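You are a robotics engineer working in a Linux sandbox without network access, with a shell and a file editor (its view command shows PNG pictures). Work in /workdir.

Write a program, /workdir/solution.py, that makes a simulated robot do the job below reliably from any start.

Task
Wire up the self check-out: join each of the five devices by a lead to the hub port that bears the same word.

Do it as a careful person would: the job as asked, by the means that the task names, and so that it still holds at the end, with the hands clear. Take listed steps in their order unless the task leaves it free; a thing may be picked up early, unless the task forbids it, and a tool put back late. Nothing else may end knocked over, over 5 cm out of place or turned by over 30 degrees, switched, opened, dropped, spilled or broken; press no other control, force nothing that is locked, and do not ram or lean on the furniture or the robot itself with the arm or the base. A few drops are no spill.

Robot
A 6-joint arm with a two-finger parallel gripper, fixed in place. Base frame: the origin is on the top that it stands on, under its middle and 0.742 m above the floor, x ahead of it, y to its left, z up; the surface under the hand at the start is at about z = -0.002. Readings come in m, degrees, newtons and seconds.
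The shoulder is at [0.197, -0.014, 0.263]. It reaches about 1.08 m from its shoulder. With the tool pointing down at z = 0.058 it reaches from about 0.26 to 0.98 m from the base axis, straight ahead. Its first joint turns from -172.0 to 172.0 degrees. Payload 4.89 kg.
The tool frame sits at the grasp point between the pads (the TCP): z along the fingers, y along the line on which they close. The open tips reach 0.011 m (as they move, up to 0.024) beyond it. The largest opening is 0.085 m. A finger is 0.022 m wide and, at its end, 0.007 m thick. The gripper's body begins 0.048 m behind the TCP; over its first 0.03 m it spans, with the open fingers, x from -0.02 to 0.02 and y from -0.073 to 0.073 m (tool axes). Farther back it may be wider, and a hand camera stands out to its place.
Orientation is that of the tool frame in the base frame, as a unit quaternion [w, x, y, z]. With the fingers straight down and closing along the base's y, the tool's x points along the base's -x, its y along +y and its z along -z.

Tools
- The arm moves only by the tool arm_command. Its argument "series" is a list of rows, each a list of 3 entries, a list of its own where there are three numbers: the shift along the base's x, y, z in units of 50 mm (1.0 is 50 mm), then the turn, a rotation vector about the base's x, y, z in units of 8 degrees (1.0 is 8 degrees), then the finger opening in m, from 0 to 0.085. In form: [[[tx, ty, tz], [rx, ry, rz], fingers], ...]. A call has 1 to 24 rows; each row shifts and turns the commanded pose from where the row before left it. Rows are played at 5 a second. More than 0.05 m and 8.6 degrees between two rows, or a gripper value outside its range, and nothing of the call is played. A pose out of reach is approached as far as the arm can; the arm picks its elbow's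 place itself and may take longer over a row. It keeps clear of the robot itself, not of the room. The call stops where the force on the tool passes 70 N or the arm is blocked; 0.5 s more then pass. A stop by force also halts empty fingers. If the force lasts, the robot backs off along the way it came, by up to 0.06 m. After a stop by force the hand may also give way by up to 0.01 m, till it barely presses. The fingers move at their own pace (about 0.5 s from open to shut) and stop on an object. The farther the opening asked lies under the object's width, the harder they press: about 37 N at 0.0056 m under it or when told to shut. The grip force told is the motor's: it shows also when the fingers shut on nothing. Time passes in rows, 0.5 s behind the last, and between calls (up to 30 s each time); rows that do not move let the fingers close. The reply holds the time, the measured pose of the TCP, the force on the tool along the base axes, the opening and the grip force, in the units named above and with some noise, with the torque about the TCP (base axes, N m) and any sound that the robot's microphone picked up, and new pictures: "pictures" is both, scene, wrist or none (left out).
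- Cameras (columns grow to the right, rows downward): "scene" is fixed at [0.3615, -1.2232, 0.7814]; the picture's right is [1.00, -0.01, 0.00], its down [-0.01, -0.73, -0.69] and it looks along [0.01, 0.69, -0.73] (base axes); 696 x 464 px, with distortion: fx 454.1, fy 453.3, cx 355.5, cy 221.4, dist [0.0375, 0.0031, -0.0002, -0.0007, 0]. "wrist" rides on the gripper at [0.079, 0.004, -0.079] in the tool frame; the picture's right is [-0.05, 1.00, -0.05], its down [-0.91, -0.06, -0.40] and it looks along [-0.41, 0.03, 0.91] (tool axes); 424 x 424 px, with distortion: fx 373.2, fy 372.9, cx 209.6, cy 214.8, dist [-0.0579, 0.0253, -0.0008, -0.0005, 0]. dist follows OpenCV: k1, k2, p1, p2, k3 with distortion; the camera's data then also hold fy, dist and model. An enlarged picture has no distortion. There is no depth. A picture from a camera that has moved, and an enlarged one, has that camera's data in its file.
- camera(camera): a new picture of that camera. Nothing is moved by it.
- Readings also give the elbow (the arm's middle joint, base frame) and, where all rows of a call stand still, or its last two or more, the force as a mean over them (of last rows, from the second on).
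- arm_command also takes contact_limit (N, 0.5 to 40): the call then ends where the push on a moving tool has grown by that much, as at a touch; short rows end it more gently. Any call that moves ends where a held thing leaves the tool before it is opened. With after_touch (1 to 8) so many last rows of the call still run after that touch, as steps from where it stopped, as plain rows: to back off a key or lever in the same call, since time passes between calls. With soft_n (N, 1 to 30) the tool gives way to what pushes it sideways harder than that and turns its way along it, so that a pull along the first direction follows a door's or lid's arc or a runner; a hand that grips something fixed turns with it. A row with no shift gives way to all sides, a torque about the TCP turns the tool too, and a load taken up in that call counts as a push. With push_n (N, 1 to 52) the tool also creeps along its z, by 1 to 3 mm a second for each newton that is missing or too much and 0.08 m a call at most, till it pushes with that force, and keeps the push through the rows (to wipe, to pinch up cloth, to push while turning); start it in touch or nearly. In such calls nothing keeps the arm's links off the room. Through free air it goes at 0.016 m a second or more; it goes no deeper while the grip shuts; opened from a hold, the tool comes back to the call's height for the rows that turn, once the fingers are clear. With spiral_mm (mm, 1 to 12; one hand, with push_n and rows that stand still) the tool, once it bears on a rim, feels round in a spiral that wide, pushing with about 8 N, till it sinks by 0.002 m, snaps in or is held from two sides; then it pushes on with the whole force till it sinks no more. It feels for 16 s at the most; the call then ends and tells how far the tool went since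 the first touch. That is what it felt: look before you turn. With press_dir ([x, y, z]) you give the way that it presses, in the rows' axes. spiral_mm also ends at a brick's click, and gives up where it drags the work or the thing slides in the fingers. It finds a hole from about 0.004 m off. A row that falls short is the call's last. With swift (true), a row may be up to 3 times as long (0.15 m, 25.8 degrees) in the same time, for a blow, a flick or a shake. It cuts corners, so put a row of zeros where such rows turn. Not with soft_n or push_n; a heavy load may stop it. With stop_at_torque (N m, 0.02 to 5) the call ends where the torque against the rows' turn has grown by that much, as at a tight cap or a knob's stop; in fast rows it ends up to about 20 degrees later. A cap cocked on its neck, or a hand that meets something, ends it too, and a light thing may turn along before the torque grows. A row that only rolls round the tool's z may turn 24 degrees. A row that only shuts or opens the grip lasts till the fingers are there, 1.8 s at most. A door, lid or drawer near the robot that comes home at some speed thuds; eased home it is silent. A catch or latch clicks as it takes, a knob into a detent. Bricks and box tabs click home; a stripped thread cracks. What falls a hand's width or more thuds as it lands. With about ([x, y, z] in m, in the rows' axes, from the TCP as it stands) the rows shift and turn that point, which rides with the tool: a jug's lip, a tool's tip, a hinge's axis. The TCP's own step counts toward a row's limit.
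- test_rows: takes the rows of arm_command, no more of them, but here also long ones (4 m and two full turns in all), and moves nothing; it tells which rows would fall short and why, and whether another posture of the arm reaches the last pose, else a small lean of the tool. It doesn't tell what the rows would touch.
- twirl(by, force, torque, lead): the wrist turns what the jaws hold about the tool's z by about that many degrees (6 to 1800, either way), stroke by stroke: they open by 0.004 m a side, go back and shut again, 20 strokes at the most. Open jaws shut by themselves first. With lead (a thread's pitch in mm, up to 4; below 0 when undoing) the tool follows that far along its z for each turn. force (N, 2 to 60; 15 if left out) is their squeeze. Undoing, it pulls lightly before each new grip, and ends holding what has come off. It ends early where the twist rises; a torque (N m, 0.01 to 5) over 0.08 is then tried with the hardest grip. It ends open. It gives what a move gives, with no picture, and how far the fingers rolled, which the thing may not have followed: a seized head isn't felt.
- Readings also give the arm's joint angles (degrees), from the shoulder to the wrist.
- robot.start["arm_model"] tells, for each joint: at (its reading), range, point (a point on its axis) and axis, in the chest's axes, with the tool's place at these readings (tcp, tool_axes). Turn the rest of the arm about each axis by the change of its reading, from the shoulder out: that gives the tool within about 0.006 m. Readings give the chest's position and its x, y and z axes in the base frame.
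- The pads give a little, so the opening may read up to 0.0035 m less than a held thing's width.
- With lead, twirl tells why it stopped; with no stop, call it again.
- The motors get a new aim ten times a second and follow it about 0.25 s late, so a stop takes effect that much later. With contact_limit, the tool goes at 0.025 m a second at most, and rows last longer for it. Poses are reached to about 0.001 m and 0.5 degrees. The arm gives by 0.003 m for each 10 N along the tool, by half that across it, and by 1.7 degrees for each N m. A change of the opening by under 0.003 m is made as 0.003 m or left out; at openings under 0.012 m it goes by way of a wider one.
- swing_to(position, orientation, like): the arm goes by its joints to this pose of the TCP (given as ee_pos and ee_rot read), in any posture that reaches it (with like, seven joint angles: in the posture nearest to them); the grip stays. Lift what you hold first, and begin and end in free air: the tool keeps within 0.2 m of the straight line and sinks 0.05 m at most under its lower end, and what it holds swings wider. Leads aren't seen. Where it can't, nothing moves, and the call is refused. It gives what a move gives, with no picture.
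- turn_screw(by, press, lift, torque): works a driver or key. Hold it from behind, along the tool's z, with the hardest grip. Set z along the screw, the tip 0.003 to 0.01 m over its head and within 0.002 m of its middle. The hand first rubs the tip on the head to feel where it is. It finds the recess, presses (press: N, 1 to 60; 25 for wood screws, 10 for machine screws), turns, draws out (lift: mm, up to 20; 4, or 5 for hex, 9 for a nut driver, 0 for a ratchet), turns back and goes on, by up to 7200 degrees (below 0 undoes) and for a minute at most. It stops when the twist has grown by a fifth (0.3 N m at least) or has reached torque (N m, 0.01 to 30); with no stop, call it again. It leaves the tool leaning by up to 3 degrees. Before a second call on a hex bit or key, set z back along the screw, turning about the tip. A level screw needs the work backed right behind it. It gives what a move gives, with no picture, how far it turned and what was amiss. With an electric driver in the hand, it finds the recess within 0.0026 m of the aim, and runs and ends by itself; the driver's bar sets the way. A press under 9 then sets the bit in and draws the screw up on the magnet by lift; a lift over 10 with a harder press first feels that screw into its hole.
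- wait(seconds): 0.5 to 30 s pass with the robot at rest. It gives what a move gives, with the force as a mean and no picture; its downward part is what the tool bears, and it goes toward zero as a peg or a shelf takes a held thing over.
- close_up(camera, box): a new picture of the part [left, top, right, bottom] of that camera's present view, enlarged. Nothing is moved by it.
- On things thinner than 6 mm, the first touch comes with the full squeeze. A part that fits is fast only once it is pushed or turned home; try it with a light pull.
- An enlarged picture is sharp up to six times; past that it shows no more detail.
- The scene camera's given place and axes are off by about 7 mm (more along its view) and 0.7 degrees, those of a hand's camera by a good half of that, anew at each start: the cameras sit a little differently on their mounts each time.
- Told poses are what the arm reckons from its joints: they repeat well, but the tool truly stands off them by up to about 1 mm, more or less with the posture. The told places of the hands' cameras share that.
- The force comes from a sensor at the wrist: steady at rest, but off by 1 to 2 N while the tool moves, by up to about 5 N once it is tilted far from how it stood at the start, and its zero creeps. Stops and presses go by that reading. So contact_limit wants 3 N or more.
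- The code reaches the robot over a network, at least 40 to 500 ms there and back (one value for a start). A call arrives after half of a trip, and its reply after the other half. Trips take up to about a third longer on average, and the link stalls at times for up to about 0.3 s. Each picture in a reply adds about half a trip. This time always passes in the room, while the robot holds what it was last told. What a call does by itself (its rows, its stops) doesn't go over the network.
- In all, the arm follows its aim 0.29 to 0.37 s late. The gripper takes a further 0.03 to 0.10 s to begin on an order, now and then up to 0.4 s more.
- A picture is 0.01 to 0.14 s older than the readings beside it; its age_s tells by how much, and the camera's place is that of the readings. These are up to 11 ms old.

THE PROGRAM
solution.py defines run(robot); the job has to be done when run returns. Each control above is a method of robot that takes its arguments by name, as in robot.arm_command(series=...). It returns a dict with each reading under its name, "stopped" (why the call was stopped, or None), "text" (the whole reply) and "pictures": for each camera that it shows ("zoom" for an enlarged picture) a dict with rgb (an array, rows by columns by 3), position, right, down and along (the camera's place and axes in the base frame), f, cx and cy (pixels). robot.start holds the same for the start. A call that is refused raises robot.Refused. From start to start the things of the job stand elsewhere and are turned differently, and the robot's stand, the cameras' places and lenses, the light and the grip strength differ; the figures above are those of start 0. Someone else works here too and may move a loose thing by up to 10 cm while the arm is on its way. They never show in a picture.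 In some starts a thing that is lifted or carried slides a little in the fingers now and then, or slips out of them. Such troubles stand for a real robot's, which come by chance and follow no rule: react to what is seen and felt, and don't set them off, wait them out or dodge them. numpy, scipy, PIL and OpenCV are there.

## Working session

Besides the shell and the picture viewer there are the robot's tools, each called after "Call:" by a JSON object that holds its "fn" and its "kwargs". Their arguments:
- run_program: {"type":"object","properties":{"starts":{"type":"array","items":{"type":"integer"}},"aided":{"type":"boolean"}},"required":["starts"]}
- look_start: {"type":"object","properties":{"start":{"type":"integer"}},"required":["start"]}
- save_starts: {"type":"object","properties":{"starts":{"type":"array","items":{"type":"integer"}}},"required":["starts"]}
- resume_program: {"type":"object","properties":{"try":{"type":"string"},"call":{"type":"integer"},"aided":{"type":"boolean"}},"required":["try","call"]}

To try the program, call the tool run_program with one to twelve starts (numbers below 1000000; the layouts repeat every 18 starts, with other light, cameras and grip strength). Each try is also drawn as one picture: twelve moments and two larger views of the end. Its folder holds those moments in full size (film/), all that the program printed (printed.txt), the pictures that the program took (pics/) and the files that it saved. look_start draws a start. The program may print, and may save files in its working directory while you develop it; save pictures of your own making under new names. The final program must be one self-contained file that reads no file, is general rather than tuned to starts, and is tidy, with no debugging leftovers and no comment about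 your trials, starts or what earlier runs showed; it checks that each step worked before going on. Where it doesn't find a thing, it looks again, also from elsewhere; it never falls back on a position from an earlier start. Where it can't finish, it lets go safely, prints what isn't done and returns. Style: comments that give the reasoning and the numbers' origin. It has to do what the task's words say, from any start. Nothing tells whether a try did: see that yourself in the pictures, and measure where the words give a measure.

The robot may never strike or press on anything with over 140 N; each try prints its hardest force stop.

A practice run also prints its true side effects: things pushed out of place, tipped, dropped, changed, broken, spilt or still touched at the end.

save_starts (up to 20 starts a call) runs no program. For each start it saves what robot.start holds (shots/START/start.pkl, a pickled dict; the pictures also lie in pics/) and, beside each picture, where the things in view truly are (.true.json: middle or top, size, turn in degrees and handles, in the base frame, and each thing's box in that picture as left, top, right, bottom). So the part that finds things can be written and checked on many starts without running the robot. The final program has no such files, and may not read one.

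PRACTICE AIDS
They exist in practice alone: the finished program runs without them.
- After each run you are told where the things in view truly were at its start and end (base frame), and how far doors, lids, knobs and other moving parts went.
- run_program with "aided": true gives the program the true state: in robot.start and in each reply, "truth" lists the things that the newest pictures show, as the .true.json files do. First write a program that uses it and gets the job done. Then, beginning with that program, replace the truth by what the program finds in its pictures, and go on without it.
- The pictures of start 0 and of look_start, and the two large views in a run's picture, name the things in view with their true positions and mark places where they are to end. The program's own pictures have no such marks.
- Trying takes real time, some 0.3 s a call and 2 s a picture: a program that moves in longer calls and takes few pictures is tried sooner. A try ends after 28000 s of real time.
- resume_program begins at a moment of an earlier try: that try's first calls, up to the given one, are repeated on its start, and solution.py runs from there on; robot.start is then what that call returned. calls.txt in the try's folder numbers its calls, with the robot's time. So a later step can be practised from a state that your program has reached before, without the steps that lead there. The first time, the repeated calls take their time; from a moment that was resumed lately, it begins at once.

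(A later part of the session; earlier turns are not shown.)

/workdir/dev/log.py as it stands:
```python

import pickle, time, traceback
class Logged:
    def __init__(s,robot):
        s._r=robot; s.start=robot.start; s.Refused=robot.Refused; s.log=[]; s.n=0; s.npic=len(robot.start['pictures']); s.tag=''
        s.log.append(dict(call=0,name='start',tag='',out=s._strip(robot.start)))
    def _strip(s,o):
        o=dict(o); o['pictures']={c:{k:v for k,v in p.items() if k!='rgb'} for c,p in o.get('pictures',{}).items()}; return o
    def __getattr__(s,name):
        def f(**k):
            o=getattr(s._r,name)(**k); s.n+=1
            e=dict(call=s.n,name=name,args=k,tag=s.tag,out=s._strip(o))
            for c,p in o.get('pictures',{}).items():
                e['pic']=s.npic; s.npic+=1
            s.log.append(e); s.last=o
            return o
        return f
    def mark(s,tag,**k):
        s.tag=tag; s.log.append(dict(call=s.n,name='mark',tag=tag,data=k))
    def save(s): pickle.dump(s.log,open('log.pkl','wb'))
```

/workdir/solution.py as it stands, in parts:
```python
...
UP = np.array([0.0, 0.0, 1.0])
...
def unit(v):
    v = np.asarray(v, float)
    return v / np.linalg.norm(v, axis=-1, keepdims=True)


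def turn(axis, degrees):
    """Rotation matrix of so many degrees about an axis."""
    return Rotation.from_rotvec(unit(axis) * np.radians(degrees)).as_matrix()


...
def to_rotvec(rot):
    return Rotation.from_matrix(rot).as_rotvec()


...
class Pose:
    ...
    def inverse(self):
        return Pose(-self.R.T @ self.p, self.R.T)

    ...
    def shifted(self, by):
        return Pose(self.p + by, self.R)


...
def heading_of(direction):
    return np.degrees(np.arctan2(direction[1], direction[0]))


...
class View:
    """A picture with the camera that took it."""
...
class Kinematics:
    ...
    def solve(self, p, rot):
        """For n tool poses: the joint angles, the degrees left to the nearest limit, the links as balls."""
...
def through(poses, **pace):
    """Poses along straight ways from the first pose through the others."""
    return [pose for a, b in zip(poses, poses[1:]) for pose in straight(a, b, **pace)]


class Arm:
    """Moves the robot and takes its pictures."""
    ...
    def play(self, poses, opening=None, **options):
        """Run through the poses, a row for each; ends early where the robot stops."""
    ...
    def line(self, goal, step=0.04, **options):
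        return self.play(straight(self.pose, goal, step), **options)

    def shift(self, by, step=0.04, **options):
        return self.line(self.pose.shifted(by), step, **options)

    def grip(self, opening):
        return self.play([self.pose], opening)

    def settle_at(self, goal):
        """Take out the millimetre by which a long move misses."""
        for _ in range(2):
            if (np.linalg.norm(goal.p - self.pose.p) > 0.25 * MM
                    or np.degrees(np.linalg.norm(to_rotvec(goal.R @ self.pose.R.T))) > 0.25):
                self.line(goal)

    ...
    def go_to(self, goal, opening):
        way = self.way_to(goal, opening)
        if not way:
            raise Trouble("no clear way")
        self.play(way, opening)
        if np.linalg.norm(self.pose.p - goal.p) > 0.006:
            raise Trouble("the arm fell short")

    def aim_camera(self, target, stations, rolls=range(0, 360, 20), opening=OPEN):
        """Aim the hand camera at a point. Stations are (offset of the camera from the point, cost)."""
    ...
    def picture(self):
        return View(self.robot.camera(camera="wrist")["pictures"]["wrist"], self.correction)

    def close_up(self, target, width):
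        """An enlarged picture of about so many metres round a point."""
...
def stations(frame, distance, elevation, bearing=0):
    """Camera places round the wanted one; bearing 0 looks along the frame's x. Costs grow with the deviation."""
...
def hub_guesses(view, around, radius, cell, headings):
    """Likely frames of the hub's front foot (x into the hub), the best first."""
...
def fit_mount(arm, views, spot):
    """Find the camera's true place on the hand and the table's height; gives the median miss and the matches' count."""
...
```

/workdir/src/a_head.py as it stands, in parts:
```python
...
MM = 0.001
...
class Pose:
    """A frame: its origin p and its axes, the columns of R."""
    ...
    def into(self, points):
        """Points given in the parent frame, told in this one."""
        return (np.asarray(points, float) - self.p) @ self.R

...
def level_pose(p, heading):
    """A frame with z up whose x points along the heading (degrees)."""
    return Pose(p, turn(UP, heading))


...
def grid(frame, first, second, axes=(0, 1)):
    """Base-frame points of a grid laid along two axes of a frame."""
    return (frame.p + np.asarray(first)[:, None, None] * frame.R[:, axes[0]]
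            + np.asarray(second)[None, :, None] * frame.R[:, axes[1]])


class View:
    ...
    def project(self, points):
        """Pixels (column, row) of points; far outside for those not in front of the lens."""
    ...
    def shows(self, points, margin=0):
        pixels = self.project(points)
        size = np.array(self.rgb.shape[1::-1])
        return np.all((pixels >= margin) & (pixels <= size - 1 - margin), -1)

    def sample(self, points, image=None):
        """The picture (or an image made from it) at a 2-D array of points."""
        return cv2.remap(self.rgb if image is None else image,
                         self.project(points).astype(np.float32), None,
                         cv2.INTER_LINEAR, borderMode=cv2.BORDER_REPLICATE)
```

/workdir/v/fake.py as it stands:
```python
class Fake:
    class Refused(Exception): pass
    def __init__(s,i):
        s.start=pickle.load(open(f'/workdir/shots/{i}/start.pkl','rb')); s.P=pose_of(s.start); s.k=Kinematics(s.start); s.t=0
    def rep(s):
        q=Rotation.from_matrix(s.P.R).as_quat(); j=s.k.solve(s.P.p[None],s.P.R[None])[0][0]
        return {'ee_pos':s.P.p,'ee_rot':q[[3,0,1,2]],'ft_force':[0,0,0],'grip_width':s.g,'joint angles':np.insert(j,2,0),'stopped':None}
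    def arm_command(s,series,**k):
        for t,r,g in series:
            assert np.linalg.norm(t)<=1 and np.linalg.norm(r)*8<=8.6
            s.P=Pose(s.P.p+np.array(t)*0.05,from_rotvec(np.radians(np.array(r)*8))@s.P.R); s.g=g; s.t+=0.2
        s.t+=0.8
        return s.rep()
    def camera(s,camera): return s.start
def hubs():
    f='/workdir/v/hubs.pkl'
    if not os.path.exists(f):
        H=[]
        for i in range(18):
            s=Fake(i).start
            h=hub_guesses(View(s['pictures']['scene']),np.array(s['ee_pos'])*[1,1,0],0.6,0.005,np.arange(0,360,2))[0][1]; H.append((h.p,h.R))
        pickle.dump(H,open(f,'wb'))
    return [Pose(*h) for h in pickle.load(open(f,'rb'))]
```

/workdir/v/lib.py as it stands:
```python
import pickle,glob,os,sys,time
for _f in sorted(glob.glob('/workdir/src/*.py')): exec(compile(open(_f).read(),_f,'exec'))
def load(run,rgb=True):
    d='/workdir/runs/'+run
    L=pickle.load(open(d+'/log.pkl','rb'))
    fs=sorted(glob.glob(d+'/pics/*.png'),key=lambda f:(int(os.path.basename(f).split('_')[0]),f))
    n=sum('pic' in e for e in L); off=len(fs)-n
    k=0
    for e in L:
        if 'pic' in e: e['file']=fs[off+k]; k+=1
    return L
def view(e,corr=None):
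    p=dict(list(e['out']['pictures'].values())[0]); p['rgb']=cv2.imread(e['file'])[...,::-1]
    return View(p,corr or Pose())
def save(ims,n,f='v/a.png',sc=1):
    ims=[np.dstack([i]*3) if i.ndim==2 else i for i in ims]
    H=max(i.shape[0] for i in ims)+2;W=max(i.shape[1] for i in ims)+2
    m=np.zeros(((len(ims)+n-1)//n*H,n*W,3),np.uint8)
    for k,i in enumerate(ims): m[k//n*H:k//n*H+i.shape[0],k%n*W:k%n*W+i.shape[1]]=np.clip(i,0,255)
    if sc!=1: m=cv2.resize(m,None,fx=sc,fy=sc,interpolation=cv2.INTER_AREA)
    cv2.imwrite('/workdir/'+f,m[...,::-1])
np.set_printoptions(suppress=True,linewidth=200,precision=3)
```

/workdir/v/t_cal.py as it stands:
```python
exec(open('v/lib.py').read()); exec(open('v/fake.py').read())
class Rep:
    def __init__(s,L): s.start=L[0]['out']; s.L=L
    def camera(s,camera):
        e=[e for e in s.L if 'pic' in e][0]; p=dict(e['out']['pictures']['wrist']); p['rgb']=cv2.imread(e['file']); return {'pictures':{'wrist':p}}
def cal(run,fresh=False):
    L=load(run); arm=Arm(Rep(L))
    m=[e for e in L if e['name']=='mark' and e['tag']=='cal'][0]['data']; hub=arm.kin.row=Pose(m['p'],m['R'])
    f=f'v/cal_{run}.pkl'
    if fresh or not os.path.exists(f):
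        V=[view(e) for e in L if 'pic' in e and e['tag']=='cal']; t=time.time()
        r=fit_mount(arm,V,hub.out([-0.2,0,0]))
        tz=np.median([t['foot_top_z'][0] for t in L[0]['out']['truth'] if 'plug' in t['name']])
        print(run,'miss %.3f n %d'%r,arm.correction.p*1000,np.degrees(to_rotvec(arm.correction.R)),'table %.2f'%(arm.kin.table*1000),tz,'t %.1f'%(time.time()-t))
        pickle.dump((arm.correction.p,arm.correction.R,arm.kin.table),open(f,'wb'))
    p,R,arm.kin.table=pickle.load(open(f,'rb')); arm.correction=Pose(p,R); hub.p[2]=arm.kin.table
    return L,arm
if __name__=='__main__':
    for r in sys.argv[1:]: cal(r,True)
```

View /workdir/v/a.png

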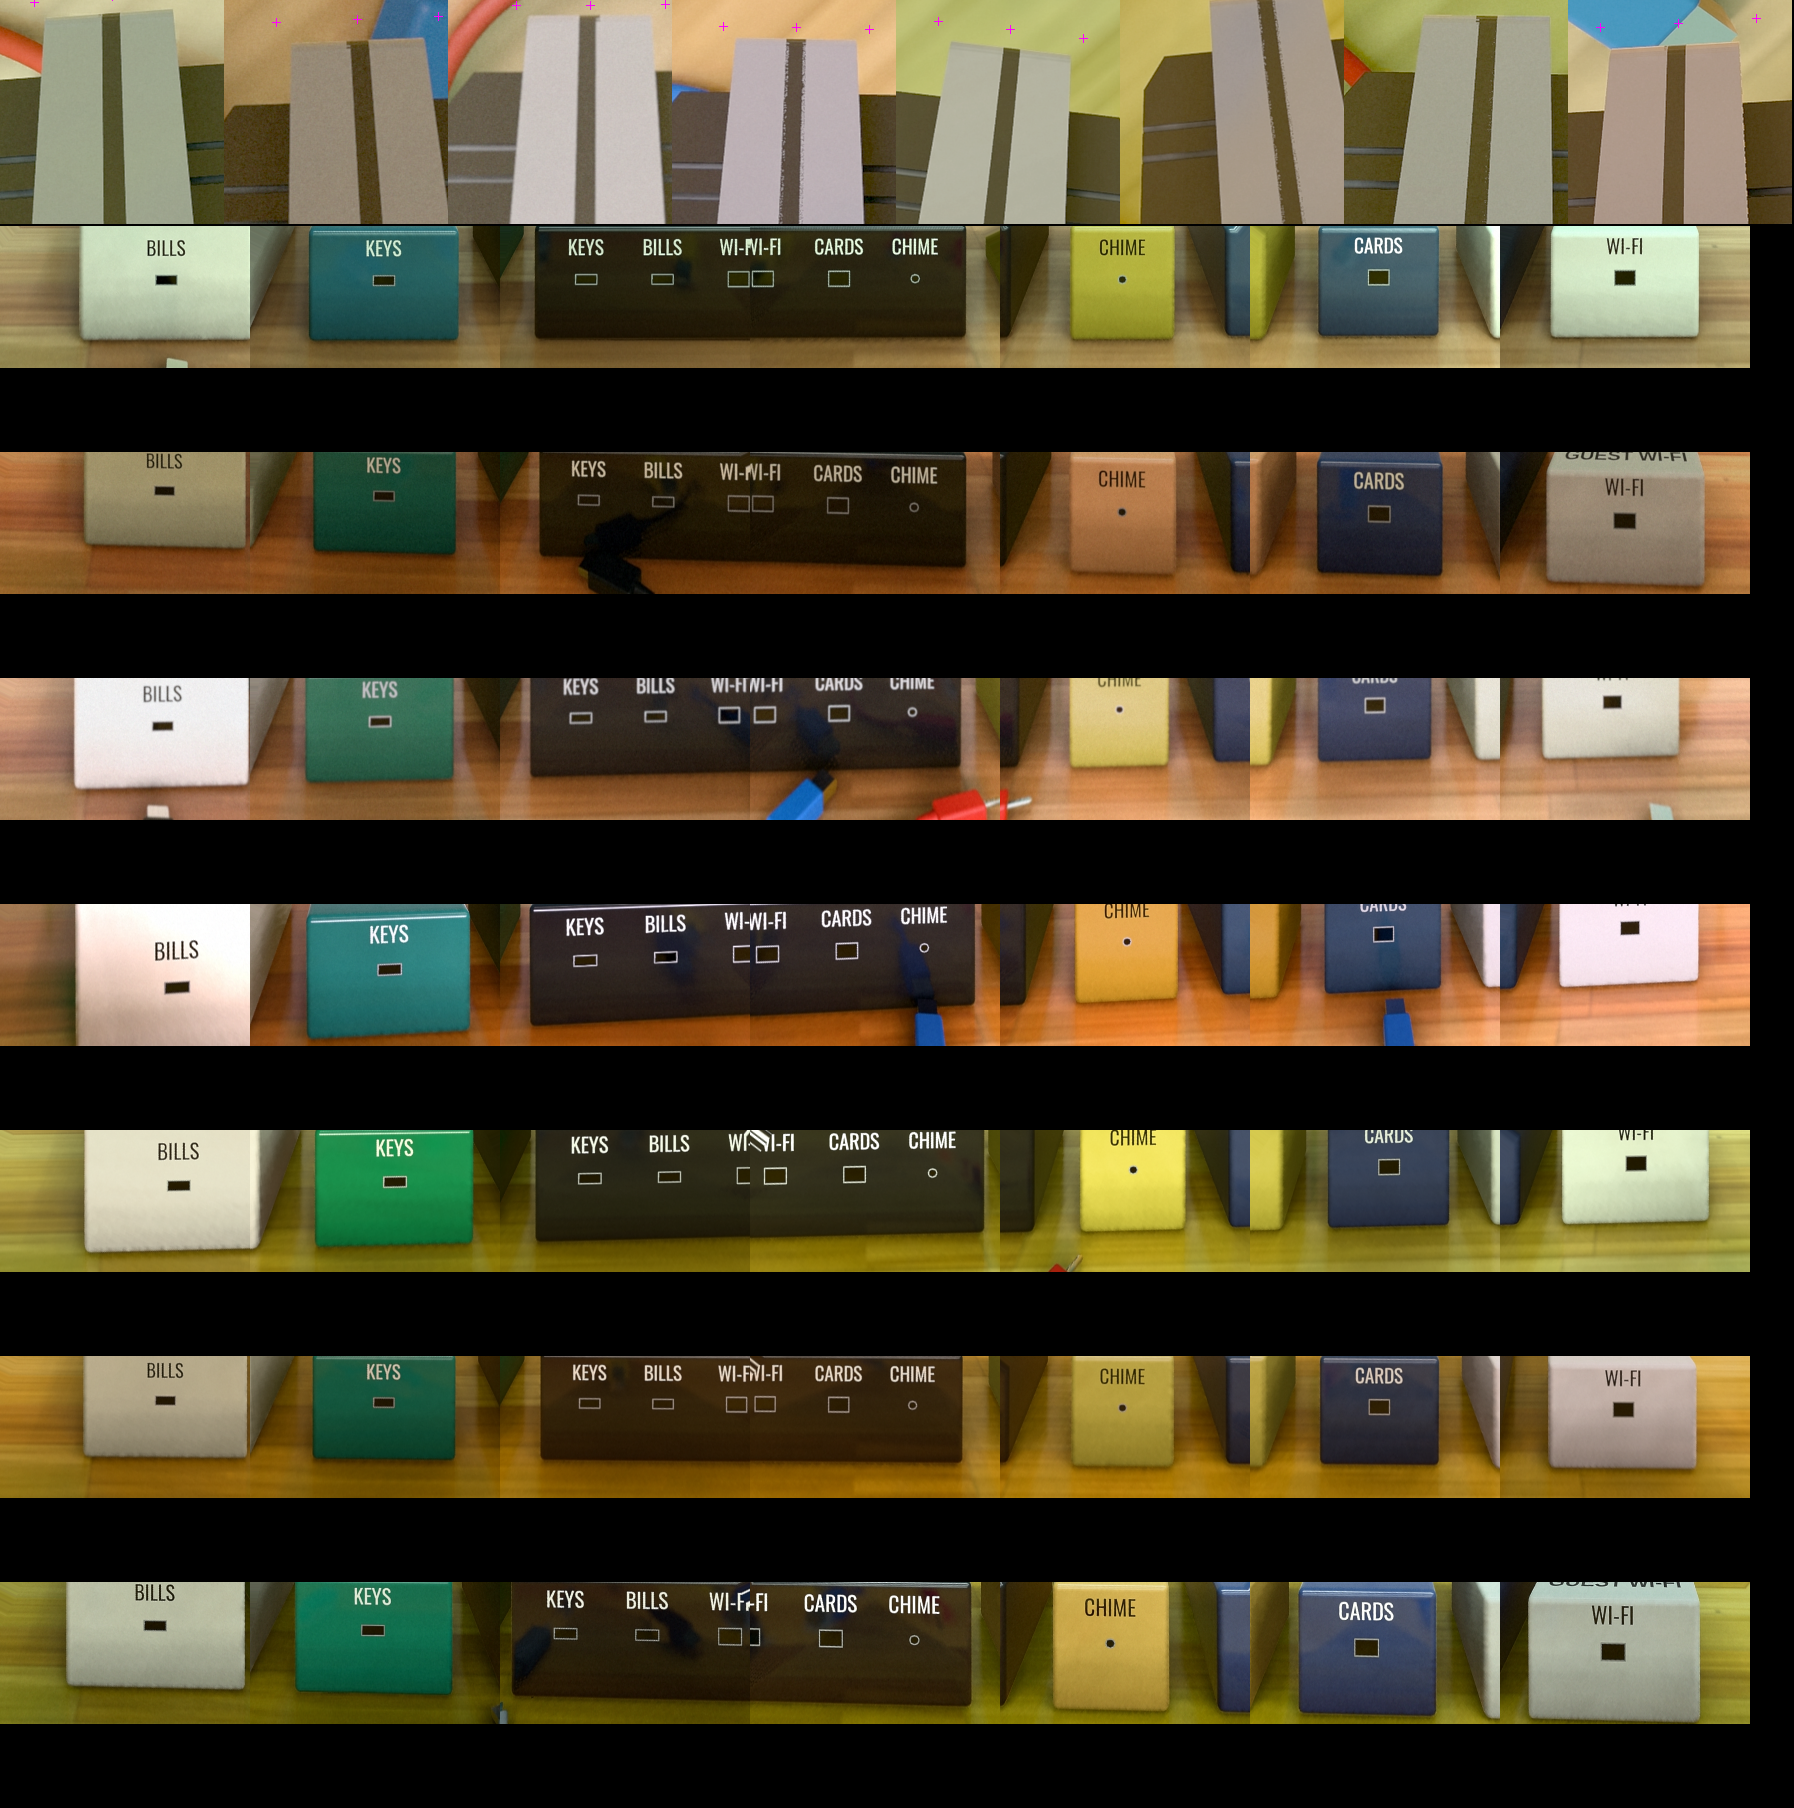

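```bash
cd /workdir; cat > src/e_ports.py <<'E'

# ---------------------------------------------------------------- finding the ports

PORT_SIZES = {"usb": (12.6 * MM, 5.2 * MM), "network": (12.3 * MM, 8.6 * MM), "jack": (4.3 * MM, 4.3 * MM)}


def port_outline(kind, size):
    """Stretches of a port's rim: for each, points (z, y) on it and their outward normals."""
    half = np.array(PORT_SIZES[kind][::-1]) * size / 2
    if kind == "jack":
        angles = np.radians(np.arange(0, 360, 15)).reshape(8, 3)
        normals = np.stack([np.sin(angles), np.cos(angles)], -1)
        return normals * half, normals
    sides = np.repeat([(1, 0), (0, 1), (-1, 0), (0, -1)], 2, 0)[:, None]
    along = np.tile([[0.15, 0.45, 0.75], [-0.15, -0.45, -0.75]], (4, 1))[..., None]
    return (sides + along * sides[..., ::-1]) * half, sides * np.ones_like(along)


def ports_in(view, face, half_width, half_height, cell, kinds=tuple(PORT_SIZES)):
    """Ports round the origin of an upright face: (contrast, kind, point, size), the plainest first.

    On light and dark housings alike, a port is dark all over and has a lighter rim all round.
    """
    plane = grid(face, np.arange(-half_height, half_height, cell), np.arange(-half_width, half_width, cell), (2, 1))
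    shade = cv2.GaussianBlur(np.log(view.sample(plane).mean(-1) + 15), (0, 0), 0.12 * MM / cell)
    seen = ndimage.minimum_filter(view.shows(plane), int(0.014 / cell), mode="constant")

    def moved(image, by):
        return cv2.warpAffine(image, np.array([[1, 0, -by[1] / cell], [0, 1, -by[0] / cell]]), image.shape[::-1])

    scores, forms = [], list(itertools.product(kinds, (0.9, 0.95, 1, 1.05, 1.1)))
    for kind, size in forms:
        points, normals = port_outline(kind, size)
        rim, inner = (np.array([np.mean([moved(shade, at) for at in stretch], 0) for stretch in points + normals * out])
                      for out in (0.25 * MM, -0.5 * MM))
        core = np.ones((np.array(PORT_SIZES[kind][::-1]) * 0.55 / cell).astype(int) | 1)
        contrast = rim - np.maximum(inner, cv2.dilate(shade, core))
        scores.append(np.minimum(contrast.mean(0), 1.5 * contrast.min(0)) * seen)
    best, which = np.max(scores, 0), np.argmax(scores, 0)
    found = []
    while best.max() > 0.25:
        at = np.unravel_index(best.argmax(), best.shape)
        apart = np.linalg.norm(plane - plane[at], axis=-1)
        weight = np.maximum(best - 0.7 * best[at], 0) * (apart < 1 * MM)
        kind, size = forms[which[at]]
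        found.append((best[at], kind, np.average(plane.reshape(-1, 3), 0, weight.ravel()), size))
        best[apart < 0.012] = 0
    return found

E
cat > v/t6.py <<'E'
__name__='x'
exec(open('v/t_cal.py').read())
for run in sorted(os.path.basename(d) for d in glob.glob('runs/005_*')):
    L,arm=cal(run); hub=arm.kin.row; print(run); t=time.time()
    for e in L:
        if e['name']=='mark' and e['tag']=='row': y=e['data']['y']
        if e['name']=='close_up' and e['tag']=='row':
            v=view(e,arm.correction)
            for s,k,p,z in ports_in(v,hub@Pose([0,y,0.037]),0.09,0.035,0.0003): print('%s %.2f %.0f,%.0f %.2f'%(k[0],s,*(hub.into(p)[1:]*1000),z),end=' | ')
    print(round(time.time()-t,1))
E
python3 v/t6.py
```

```text
005_start0
u 1.26 356,43 1.00 | u 1.21 215,43 0.95 | u 1.13 94,43 0.95 | u 1.13 48,43 0.95 | n 1.09 2,43 0.95 | j 0.32 95,65 0.90 | n 1.22 -48,44 0.95 | j 1.15 -94,44 0.90 | n 1.08 -2,44 0.95 | j 0.56 -10,65 0.90 | j 1.06 -198,43 0.95 | n 1.13 -302,44 0.95 | n 1.17 -420,44 0.95 | 2.3
005_start10
u 0.98 357,52 0.90 | u 0.95 215,49 0.90 | u 0.92 92,46 0.90 | u 0.83 47,45 0.95 | n 0.78 2,44 0.95 | j 0.48 92,63 1.05 | j 0.29 47,63 1.05 | n 0.93 -48,43 0.95 | j 0.89 -93,42 0.90 | n 0.77 -2,44 0.95 | j 0.49 -10,65 0.90 | j 0.89 -198,39 0.95 | n 0.81 -302,38 0.95 | n 0.81 -420,34 1.00 | 2.2
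005_start13
u 0.78 358,46 0.90 | u 0.72 217,49 0.90 | n 0.79 8,53 0.90 | u 0.73 97,51 0.90 | u 0.70 52,52 0.90 | n 0.72 -4,53 0.90 | n 0.67 -48,54 0.90 | j 0.54 -92,55 0.90 | j 0.59 -196,56 0.90 | n 0.46 -300,59 0.90 | n 0.67 -412,61 0.90 | 2.3
005_start15
u 0.88 349,25 1.10 | u 1.15 211,36 1.05 | u 1.33 46,43 0.95 | n 1.20 -1,45 0.95 | u 1.17 94,41 1.00 | j 0.40 96,64 0.90 | n 1.23 -5,45 1.00 | j 1.22 -99,49 0.90 | n 1.19 -53,47 0.95 | j 1.17 -201,53 0.90 | n 1.33 -305,57 0.90 | n 1.17 -423,61 0.90 | 2.3
005_start2
u 1.22 348,42 1.05 | u 1.32 208,44 1.00 | u 1.40 91,46 1.00 | u 1.34 44,47 1.00 | n 1.22 -4,48 1.00 | j 0.37 92,64 1.10 | j 0.25 43,65 1.05 | n 1.33 -57,49 1.00 | n 1.29 -10,48 1.00 | j 1.27 -104,49 0.90 | j 1.22 -205,51 0.90 | n 1.31 -308,53 0.95 | n 1.24 -426,55 0.95 | 2.2
005_start6
u 1.12 356,49 0.90 | u 1.08 215,47 0.90 | j 0.28 215,64 1.10 | u 1.02 47,47 0.90 | u 0.97 91,47 0.90 | n 0.92 3,46 0.90 | j 0.32 92,64 1.10 | n 1.01 -48,46 0.90 | j 0.99 -92,46 0.90 | n 0.93 -4,46 0.90 | j 0.91 -198,44 0.90 | n 0.94 -302,45 0.95 | n 1.01 -419,43 0.95 | 2.2
005_start7
u 1.24 362,49 1.00 | u 1.12 221,46 1.00 | u 1.28 57,43 1.05 | u 1.23 106,44 1.05 | n 1.13 7,43 1.05 | j 0.60 66,62 0.90 | n 1.54 6,42 1.05 | n 1.31 -43,41 1.05 | j 1.31 -93,40 1.05 | j 0.47 -2,65 0.90 | j 0.26 -88,59 1.00 | j 1.13 -191,38 1.05 | n 1.25 -295,36 1.10 | n 1.07 -413,33 1.10 | 2.1
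005_start9
0.0
```

```bash
cd /workdir; cat > v/t7.py <<'E'
__name__='x'
exec(open('v/t_cal.py').read())
ims=[]
def truths(L):
    T={}
    for e in L:
        for t in e.get('out',{}).get('truth',[]):
            if 'plug' in t['name']: T[tuple(t['centre'])]=t
    return sorted(T.values(),key=lambda t:t['name'])
for run in sorted(os.path.basename(d) for d in glob.glob('runs/005_*'))[:-1]:
    L,arm=cal(run); hub=arm.kin.row
    V=[view(e,arm.correction) for e in L if 'pic' in e and e['tag']=='table']
    print(run)
    for t in truths(L):
        P=level_pose([*t['centre'][:2],t['foot_top_z'][1]],t['yaw']+90)
        v=min(V,key=lambda v:np.linalg.norm(v.project(P.p)-212))
        im=v.sample(grid(P,np.arange(0.04,-0.04,-0.0005),np.arange(0.03,-0.03,-0.0005))); ims.append(im)
        print(t['name'][:3],np.median(im[60:100,54:66],(0,1)).astype(int),np.median(im,(0,1)).astype(int),end=' ') if len(ims)%2 else 0
    print()
save(ims,10)
E
python3 v/t7.py
```

```text
005_start0
bla [24 35 38] [151 133  90] blu [ 67 120 205] [173 153 118] gre [128 153 157] [147 125  83] red [163  60  22] [169 146  97] yel [184 193  34] [152 131  79] 
005_start10
bla [3 4 4] [91 49 11] blu [13 52 88] [111  72  32] gre [77 83 78] [120  81  36] red [92 23  5] [124  81  32] yel [144 126  18] [131  85  30] 
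005_start13
bla [14 28 18] [151 100  59] blu [ 14  91 156] [123  86  59] gre [122 129 125] [146 104  61] red [203  35  21] [166  93  52] yel [234 182  28] [179 130  80] 
005_start15
bla [10 23 21] [150  93  31] blu [ 19  90 154] [136  89  48] gre [130 141 138] [205 147  98] red [174  46  30] [227 147  71] yel [178 157  22] [167 106  34] 
005_start2
bla [10 24 15] [134 106  25] blu [ 13  89 132] [151 127  51] gre [ 91 105  95] [126 105  31] red [166  24  24] [162 126  36] yel [212 165  38] [204 166  89] 
005_start6
bla [30 29 13] [158 129   7] blu [ 16  78 143] [139 114   4] gre [111 118 104] [147 121  18] red [142  29   0] [139 109   3] yel [179 158   0] [145 106   0] 
005_start7
bla [ 8 14 16] [103  88  29] blu [ 23  59 114] [92 79 32] gre [ 84  89 100] [92 85 34] red [102  31  14] [114  98  38] yel [117 108  25] [94 82 24] 
```

View /workdir/v/a.png

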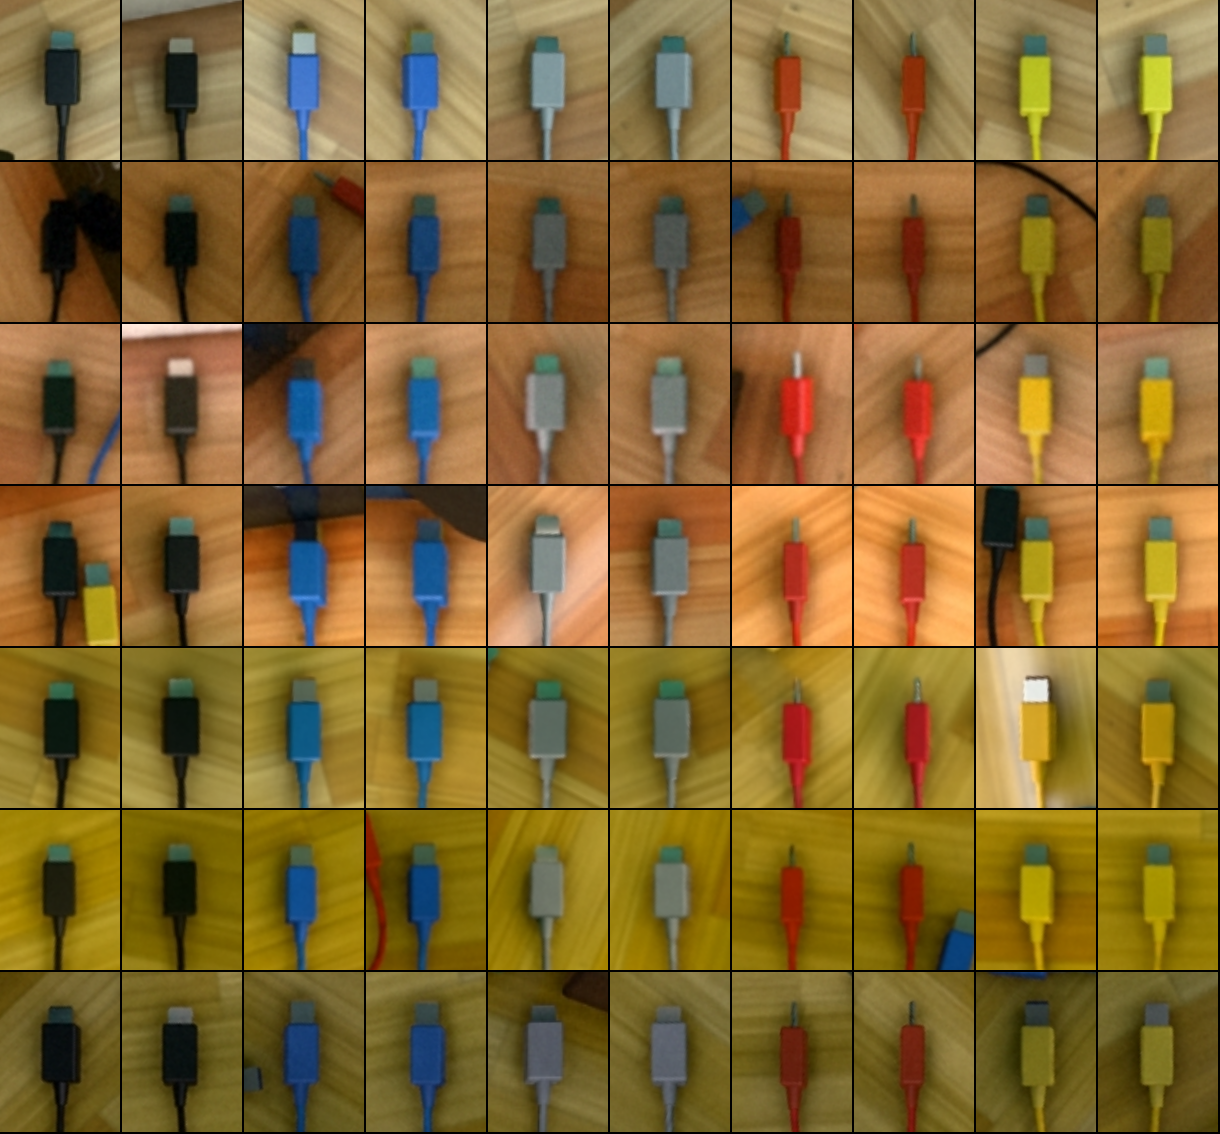

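```bash
cd /workdir; python3 - <<'E'
s=open('src/e_ports.py').read()
s=s.replace('''"usb": (12.6 * MM, 5.2 * MM), "network": (12.3 * MM, 8.6 * MM), "jack": (4.3 * MM, 4.3 * MM)''','''"usb": (12.3 * MM, 5.0 * MM), "network": (12.0 * MM, 8.4 * MM), "jack": (4.0 * MM, 4.0 * MM)''')
s=s.replace("        best[apart < 0.012] = 0\n","        best[:, apart[at[0]] < 0.022] = 0      # letters of the word above it may look like a small port\n")
s+='''
def crossing(sightings):
    """The point nearest to some lines of sight (eye, point), and by how much the worst one misses it."""
    eyes, points = np.array(sightings).swapaxes(0, 1)
    rays = unit(points - eyes)
    across = np.eye(3) - rays[:, :, None] * rays[:, None]
    middle = np.linalg.solve(across.sum(0) + 1e-6 * np.eye(3), np.einsum("nij,nj->i", across, eyes) + 1e-6 * points[-1])
    return middle, np.linalg.norm(np.einsum("nij,nj->ni", across, middle - eyes), axis=1).max()


class Port:
    def __init__(self, kind, point):
        self.kind, self.p = kind, point
        self.sightings, self.views = [], []

    def sight(self, arm):
        """Look at it enlarged from where the camera is, and cross that line of sight with the earlier ones."""
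        view = arm.close_up(self.p + 0.008 * UP, 0.075)
        found = ports_in(view, Pose(self.p, arm.kin.row.R), 0.02, 0.012, 0.2 * MM, [self.kind])
        if found:
            self.sightings.append((view.pose.p, found[0][2]))
            self.views.append(view)
            self.p, self.miss = crossing(self.sightings)


def survey_ports(arm):
    row, ports = arm.kin.row, []
    start = np.sign(row.into(arm.pose.p)[1])
    for y in np.linspace(0.5, -0.5, 9) * start:
        spot = row.out([0, y, 0.037])
        arm.aim_camera(spot, stations(row, 0.24, 40))
        for _, kind, point, _ in ports_in(arm.close_up(spot, 0.18), Pose(spot, row.R), 0.09, 0.035, 0.3 * MM):
            if all(abs(row.into(point)[1] - row.into(port.p)[1]) > 0.025 for port in ports):
                ports.append(Port(kind, point))
        for port in ports:
            if abs(row.into(port.p)[1] - y) < 0.2 and arm.lens.shows(port.p, 25):
                port.sight(arm)
    return ports

'''
open('src/e_ports.py','w').write(s)
E
cat > dev/e5.py <<'E'
def run(robot):
    robot=Logged(robot)
    try: go(robot)
    except Exception: print(traceback.format_exc())
    robot.save()
np.set_printoptions(suppress=True,linewidth=200,precision=2)
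def setup(robot):
    arm=Arm(robot)
    g=hub_guesses(View(robot.start['pictures']['scene']),arm.pose.p*[1,1,0],0.6,0.005,np.arange(0,360,4))
    hub=arm.kin.row=g[0][1]
    robot.mark('top')
    arm.aim_camera(hub.out([0,0,0.03]),stations(hub,0.42,70))
    g2=hub_guesses(arm.picture(),hub.p,0.25,0.003,heading_of(hub.R[:,0])+np.arange(-12,12.1,1.5))
    hub=arm.kin.row=g2[0][1]
    robot.mark('cal',p=hub.p.copy(),R=hub.R); V=[]
    for x,y,d,el,be,ro in ((-0.2,0,0.3,85,0,0),(-0.14,0.07,0.2,60,0,-50),(-0.24,0.07,0.2,60,90,-100),(-0.22,-0.07,0.2,85,0,-100),(-0.25,0,0.2,60,180,-40),(-0.2,-0.08,0.2,60,-90,30),(-0.2,0.08,0.2,85,0,100),(-0.14,-0.06,0.2,60,0,100)):
        arm.aim_camera(hub.out([x,y,0]),stations(hub,d,el,be),rolls=(ro,ro*0.8,ro*0.6,ro*0.4)); V.append(arm.picture())
    print(fit_mount(arm,V,hub.out([-0.2,0,0])))
    hub.p[2]=arm.kin.table
    robot.mark('survey')
    ports=survey_ports(arm)
    robot.mark('second')
    for port in ports[::-1]:
        for be in (-25,25):
            arm.aim_camera(port.p,stations(hub,0.2,45,be),rolls=(150,180,210)); port.sight(arm)
    ports.sort(key=lambda p:-hub.into(p.p)[1])
    P=np.array([p.p for p in ports]); loc=hub.into(P); c=np.polyfit(loc[:,1],loc[:,0],1)
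    hub=arm.kin.row=hub@level_pose([np.polyval(c,loc[4,1]),loc[4,1],0],-np.degrees(np.arctan(c[0])))
    for p in ports: print(p.kind,hub.into(p.p)*1000,len(p.sightings),round(p.miss*1000,2),hub.into(crossing(p.sightings[-2:])[0])*1000)
    robot.mark('state',state=dict(cp=arm.correction.p.tolist(),cR=arm.correction.R.tolist(),table=float(arm.kin.table),hp=hub.p.tolist(),hR=hub.R.tolist(),ports=[(p.kind,p.p.tolist()) for p in ports]))
    return arm,ports
def go(robot):
    arm,ports=setup(robot)
    robot.camera(camera='scene')
E
cat src/*.py dev/log.py dev/e5.py > solution.py
```

```text
(no output)
```

Call:
{"fn": "run_program", "kwargs": {"starts": [6], "aided": true}}

```text
start 6: the program ran to its end; ended at 148 s after 99 calls; force stops 0; side effects: none; picture: runs/007_start6/film.png
truly, at the start (base frame, m): grey lead middle [0.702, -0.463, 0.001]; grey plug middle [0.622, -0.421, 0.004], turned 99.0 degrees; grey plug middle [0.654, -0.521, 0.004], turned 91.0 degrees; black lead middle [0.683, -0.349, 0.002]; black plug middle [0.481, -0.397, 0.004], turned 145.0 degrees; black plug middle [0.812, -0.506, 0.004], turned 177.0 degrees; yellow lead middle [0.347, -0.294, 0.002]; yellow plug middle [0.535, -0.469, 0.005], turned 167.0 degrees; yellow plug middle [0.115, -0.369, 0.005], turned 166.0 degrees; blue lead middle [0.337, -0.297, 0.004]; blue plug middle [0.404, -0.411, 0.005], turned 145.0 degrees; blue plug middle [0.19, -0.373, 0.005], turned 158.0 degrees; red lead middle [0.264, -0.365, 0.001]; red plug middle [0.303, -0.437, 0.004], turned 174.0 degrees; red plug middle [0.208, -0.409, 0.004], turned 173.0 degrees
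truly, at the end (base frame, m): grey lead middle [0.702, -0.463, 0.001]; grey plug middle [0.622, -0.421, 0.004], turned 99.0 degrees; grey plug middle [0.654, -0.521, 0.004], turned 91.0 degrees; black lead middle [0.683, -0.349, 0.002]; black plug middle [0.481, -0.397, 0.004], turned 145.0 degrees; black plug middle [0.812, -0.506, 0.004], turned 177.0 degrees; yellow lead middle [0.347, -0.294, 0.002]; yellow plug middle [0.535, -0.469, 0.005], turned 167.0 degrees; yellow plug middle [0.115, -0.369, 0.005], turned 166.0 degrees; blue lead middle [0.337, -0.297, 0.004]; blue plug middle [0.404, -0.411, 0.005], turned 145.0 degrees; blue plug middle [0.19, -0.373, 0.005], turned 158.0 degrees; red lead middle [0.264, -0.365, 0.001]; red plug middle [0.303, -0.437, 0.004], turned 174.0 degrees; red plug middle [0.208, -0.409, 0.004], turned 173.0 degrees
(np.float64(0.16282354709971963), 651)
usb [  0.3  354.84  38.06] 3 0.29 [  0.22 354.69  38.07]
usb [ -0.06 214.89  37.95] 4 0.29 [ -0.39 214.76  38.4 ]
usb [-0.34 92.99 38.24] 3 0.14 [-0.38 92.97 38.39]
usb [-0.03 46.38 37.95] 4 0.11 [-0.12 46.32 38.07]
network [-0.15  0.   38.05] 4 0.16 [-0.39 -0.03 38.31]
network [  0.19 -46.68  37.77] 4 0.15 [  0.22 -46.78  37.69]
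jack [ -0.04 -93.13  38.01] 4 0.2 [ -0.28 -93.22  38.3 ]
jack [  -0.58 -198.11   37.7 ] 4 0.21 [  -0.68 -198.23   37.9 ]
network [   1.09 -302.1    37.83] 4 0.26 [   1.25 -302.24   37.38]
network [  -0.38 -420.2    38.05] 4 0.3 [  -0.65 -420.08   38.46]
```

```bash
cd /workdir; cat > dev/state.py <<'E'
import sys,pickle
L=pickle.load(open(f'/workdir/runs/{sys.argv[1]}/log.pkl','rb'))
print('STATE =',[e for e in L if e['name']=='mark' and e['tag']=='state'][-1]['data']['state'])
E
cat > dev/x.py <<'E'
def run(robot):
    robot=Logged(robot)
    try: go(robot)
    except Exception: print(traceback.format_exc())
    robot.save()
np.set_printoptions(suppress=True,linewidth=200,precision=1)
def restore(robot):
    if 'arm_model' not in robot.start: print('no model'); robot.start['arm_model']=MODEL
    arm=Arm(robot); S=STATE
    arm.correction=Pose(S['cp'],S['cR']); arm.kin.table=S['table']; arm.kin.row=Pose(S['hp'],S['hR'])
    return arm,[Pose(p,S['hR']) for k,p in S['ports']]
DIM={'usb':(0.0085,0.0165,0.010,0.0466),'network':(0.012,0.015,0.012,0.050),'jack':(0.013,0.011,0.011,0.051)}
def truth(robot,name,near):
    T=[t for t in robot.camera(camera='scene')['truth']+robot.camera(camera='wrist')['truth'] if t['name']==name+' plug']
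    return min(T,key=lambda t:np.linalg.norm(t['centre']-near))
def tplug(arm,t,kind):
    return level_pose([*t['centre'][:2],arm.kin.table+DIM[kind][2]/2],t['yaw']+90)@Pose([DIM[kind][3]/2-DIM[kind][0],0,0])
def grasp(kind,lean,skew=0,front=0.005):
    R=turn([0,1,0],-lean)@np.diag([-1.,1,-1])
    c=np.array([-0.022*np.cos(np.radians(lean))-front,0,-DIM[kind][2]/2+0.0008+abs(np.sin(np.radians(skew)))*(DIM[kind][1]/2+0.007)])
    return Pose(rot=turn([1,0,0],skew))@Pose(c-R@[0.011,0,0.0243],R)
def say(tag,arm,o,port,G):
    P=port.inverse()@arm.pose@G.inverse()
    extra=[l for l in o['text'].split('\n') if l.split(':')[0] not in ('clock','ee_pos','ee_rot','ft_force','torque','grip_width','grip_force','joint angles','elbow','chest position','chest axes',"joints allow a turn about the tool's z of")]
    print(tag,P.p*1000,np.degrees(to_rotvec(P.R)),'F',arm.force@port.R,'w',o['grip_width'],o['grip_force'],*extra)
def pick(robot,arm,name,kind,port,G):
    t=truth(robot,name,port.p); P=tplug(arm,t,kind)
    arm.go_to((P@G).shifted(0.055*UP),0.03); arm.line((P@G).shifted(0.004*UP)); arm.settle_at(P@G)
    say('grip',arm,arm.grip(0),P,G)
    arm.play(through([arm.pose,arm.pose.shifted(0.035*UP),port@Pose([-0.025,0,0])@G],step=0.02))
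def tsay(robot,name,port):
    t=truth(robot,name,port.p); print('  truth',port.into(t['centre'])*1000,round(t['yaw']+90-heading_of(port.R[:,0])+180)%360-180,t['tilt'],t['foot_top_z'],t['size'])
E
cat > dev/e6.py <<'E'
def go(robot):
    arm,ports=restore(robot)
    for name,kind,i in (('red','jack',6),('red','jack',7),('grey','usb',1),('blue','network',5)):
        port=ports[i]; G=grasp(kind,15); d=port.R[:,0]; n=DIM[kind][0]
        pick(robot,arm,name,kind,port,G)
        arm.settle_at(port@Pose([-n-0.003,0,0])@G); tsay(robot,name,port)
        robot.mark('hand'); arm.close_up(port.out([-0.025,0,0]),0.05); robot.mark('')
        for k in range(12):
            o=arm.shift(0.0015*d); say('  ',arm,o,port,G)
            if arm.force@d<-30: break
        say('press',arm,arm.play([arm.pose]*8,push_n=40,press_dir=d.tolist()),port,G); tsay(robot,name,port)
        say('relax',arm,arm.play([arm.pose]*4,push_n=1,press_dir=d.tolist()),port,G)
        say('pull',arm,arm.shift(-0.0008*d),port,G)
        arm.shift(0.0008*d)
        arm.grip(0.026); arm.shift(0.06*UP-0.01*d); tsay(robot,name,port)
        robot.mark('hand'); arm.close_up(port.out([-0.01,0,0.02]),0.1); robot.mark('')
    arm.aim_camera(arm.kin.row.out([0,-0.05,0.03]),stations(arm.kin.row,0.42,80)); robot.mark('hand'); arm.picture()
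E
python3 -c "
import pickle; print('MODEL =',pickle.load(open('shots/0/start.pkl','rb'))['arm_model'])" > dev/model.py
(cat src/*.py dev/log.py dev/model.py; python3 dev/state.py 007_start6; cat dev/x.py dev/e6.py) > solution.py
```

```text
(no output)
```

Call:
{"fn": "resume_program", "kwargs": {"try": "007_start6", "call": 99, "aided": true}}

```text
start 6: the program ran to its end; ended at 340 s after 147 calls; force stops 0; side effects: none; picture: runs/008_start6/film.png
truly, at the start (base frame, m): grey lead middle [0.702, -0.463, 0.001]; grey plug middle [0.622, -0.421, 0.004], turned 99.0 degrees; grey plug middle [0.654, -0.521, 0.004], turned 91.0 degrees; black lead middle [0.683, -0.349, 0.002]; black plug middle [0.481, -0.397, 0.004], turned 145.0 degrees; black plug middle [0.812, -0.506, 0.004], turned 177.0 degrees; yellow lead middle [0.347, -0.294, 0.002]; yellow plug middle [0.535, -0.469, 0.005], turned 167.0 degrees; yellow plug middle [0.115, -0.369, 0.005], turned 166.0 degrees; blue lead middle [0.337, -0.297, 0.004]; blue plug middle [0.404, -0.411, 0.005], turned 145.0 degrees; blue plug middle [0.19, -0.373, 0.005], turned 158.0 degrees; red lead middle [0.264, -0.365, 0.001]; red plug middle [0.303, -0.437, 0.004], turned 174.0 degrees; red plug middle [0.208, -0.409, 0.004], turned 173.0 degrees
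truly, at the end (base frame, m): grey lead middle [0.65, -0.468, 0.015]; grey plug middle [0.568, -0.414, 0.004], turned 94.0 degrees; grey plug middle [0.649, -0.581, 0.037], turned 165.0 degrees; black lead middle [0.683, -0.349, 0.002]; black plug middle [0.481, -0.397, 0.004], turned 145.0 degrees; black plug middle [0.812, -0.506, 0.004], turned 177.0 degrees; yellow lead middle [0.346, -0.295, 0.002]; yellow plug middle [0.535, -0.47, 0.005], turned 170.0 degrees; yellow plug middle [0.115, -0.369, 0.005], turned 167.0 degrees; blue lead middle [0.326, -0.351, 0.008]; blue plug middle [0.395, -0.518, 0.037], turned 165.0 degrees; blue plug middle [0.189, -0.373, 0.005], turned 160.0 degrees; red lead middle [0.313, -0.437, 0.032]; red plug middle [0.349, -0.507, 0.038], turned 166.0 degrees; red plug middle [0.248, -0.479, 0.037], turned 165.0 degrees
 F [-5.4 -0.8  3.7] w 0.0167 26.0
   [-5.8  0.1  0.4] [-0.3  0.2  0.2] F [-7.7 -2.   4. ] w 0.0167 26.1
   [-4.7 -0.   0.4] [-0.3  0.2  0.2] F [-9.2 -1.9  3.9] w 0.0167 25.3
   [-4.2 -0.   0.4] [-0.4  0.3  0.2] F [-10.   -1.9   4. ] w 0.0167 25.9
   [-2.8  0.   0.6] [-0.4  0.3  0.2] F [-9.3 -1.8  3.8] w 0.0167 25.9
   [-1.6 -0.2  0.7] [-0.4  0.3  0.2] F [-9.7 -1.9  4.9] w 0.0167 25.4
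   [-0.1  0.   0.4] [-0.3  0.4  0.2] F [-10.   -1.9   4.3] w 0.0167 25.6 heard: snap
   [0.3 0.  0.5] [-0.3  0.5  0.2] F [-13.2  -2.8   5. ] w 0.0167 25.8
   [ 0.3 -0.   0.5] [-0.4  0.8  0.2] F [-18.8  -4.9   6.1] w 0.0167 25.7
press [ 4.8  0.1 -0.7] [-0.8  1.8  0.2] F [-42.1  -9.1   7.4] w 0.0167 25.8 mean force: [1.3, 34.81, 7.16]
  truth [-14.3  -0.4   0.4] 1 90 [0.033, 0.043] [0.017, 0.01, 0.047]
relax [ 5.  -0.1 -0.4] [-0.1  0.   0.1] F [-0.6  0.   0. ] w 0.0167 25.5 mean force: [1.64, 10.24, 1.91]
pull [ 5.1 -0.1 -0.5] [-0.1 -0.1  0.1] F [ 1.8  0.3 -0.1] w 0.0167 26.2
  truth [-15.3  -0.7  -0.6] 1 92 [0.031, 0.043] [0.017, 0.01, 0.047]
grip [ 0.1 -0.1  0. ] [ 0.4  0.  -0.2] F [-0.3 -0.5  0.1] w 0.0149 25.8 mean force: [0.01, 0.76, 0.16]
  truth [-28.2  -0.7  -1.4] 0 92 [0.029, 0.043] [0.015, 0.012, 0.05]
   [-13.6  -0.5   0.2] [-0.3  0.1 -0.3] F [-0.1 -0.3  0.1] w 0.0149 26.1
   [-11.7  -0.4  -0.1] [-0.3  0.1 -0.3] F [-0.2 -0.8 -0.4] w 0.0149 25.7
   [-10.1  -0.1   0.2] [-0.3  0.1 -0.3] F [-1.3 -0.5  2.2] w 0.0149 25.6
   [-9.4 -0.1  0.4] [-0.2  0.2 -0.3] F [-2.1 -0.2  0.6] w 0.0149 25.9
   [-7.9  0.   0.7] [-0.2  0.2 -0.3] F [-4.  -0.1 -0.1] w 0.0149 25.5
   [-6.4 -0.1  0.5] [-0.2  0.2 -0.3] F [-5.1 -1.1  2.2] w 0.0149 25.9
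   [-5.9  0.1  0.4] [-0.3  0.3 -0.3] F [-8.2 -1.5  2.9] w 0.0149 25.8
   [-5.   0.2  0.8] [-0.3  0.5 -0.3] F [-9.9 -1.7  3.4] w 0.0149 25.7
   [-4.4 -0.1  0.5] [-0.3  0.6 -0.3] F [-12.5  -2.1   4.2] w 0.0149 25.9
   [-3.6  0.2  0.7] [-0.3  0.7 -0.3] F [-14.7  -2.5   5.2] w 0.0149 26.9
   [-1.3  0.1  0.5] [-0.3  0.7 -0.3] F [-13.7  -1.9   4.5] w 0.0149 25.7
   [0.3 0.1 0.8] [-0.3  0.7 -0.3] F [-13.5  -1.7   4.8] w 0.0149 26.2 heard: snap
press [ 5.   0.  -0.3] [-0.4  1.9  0.1] F [-37.7  -1.7   6.3] w 0.0149 25.6 mean force: [6.51, 31.09, 6.75]
  truth [-13.    0.2   0.6] 1 90 [0.032, 0.044] [0.015, 0.012, 0.05]
relax [ 4.9  0.  -0.3] [-0.2  0.1 -0.1] F [-1.8 -0.2 -0.5] w 0.0149 26.2 mean force: [1.94, 9.62, 0.27]
pull [ 4.9  0.  -0.2] [-0.2 -0.1 -0.1] F [ 1.9  0.1 -0.7] w 0.0149 25.9
  truth [-13.    0.2  -0.4] 0 92 [0.03, 0.044] [0.015, 0.012, 0.05]
```

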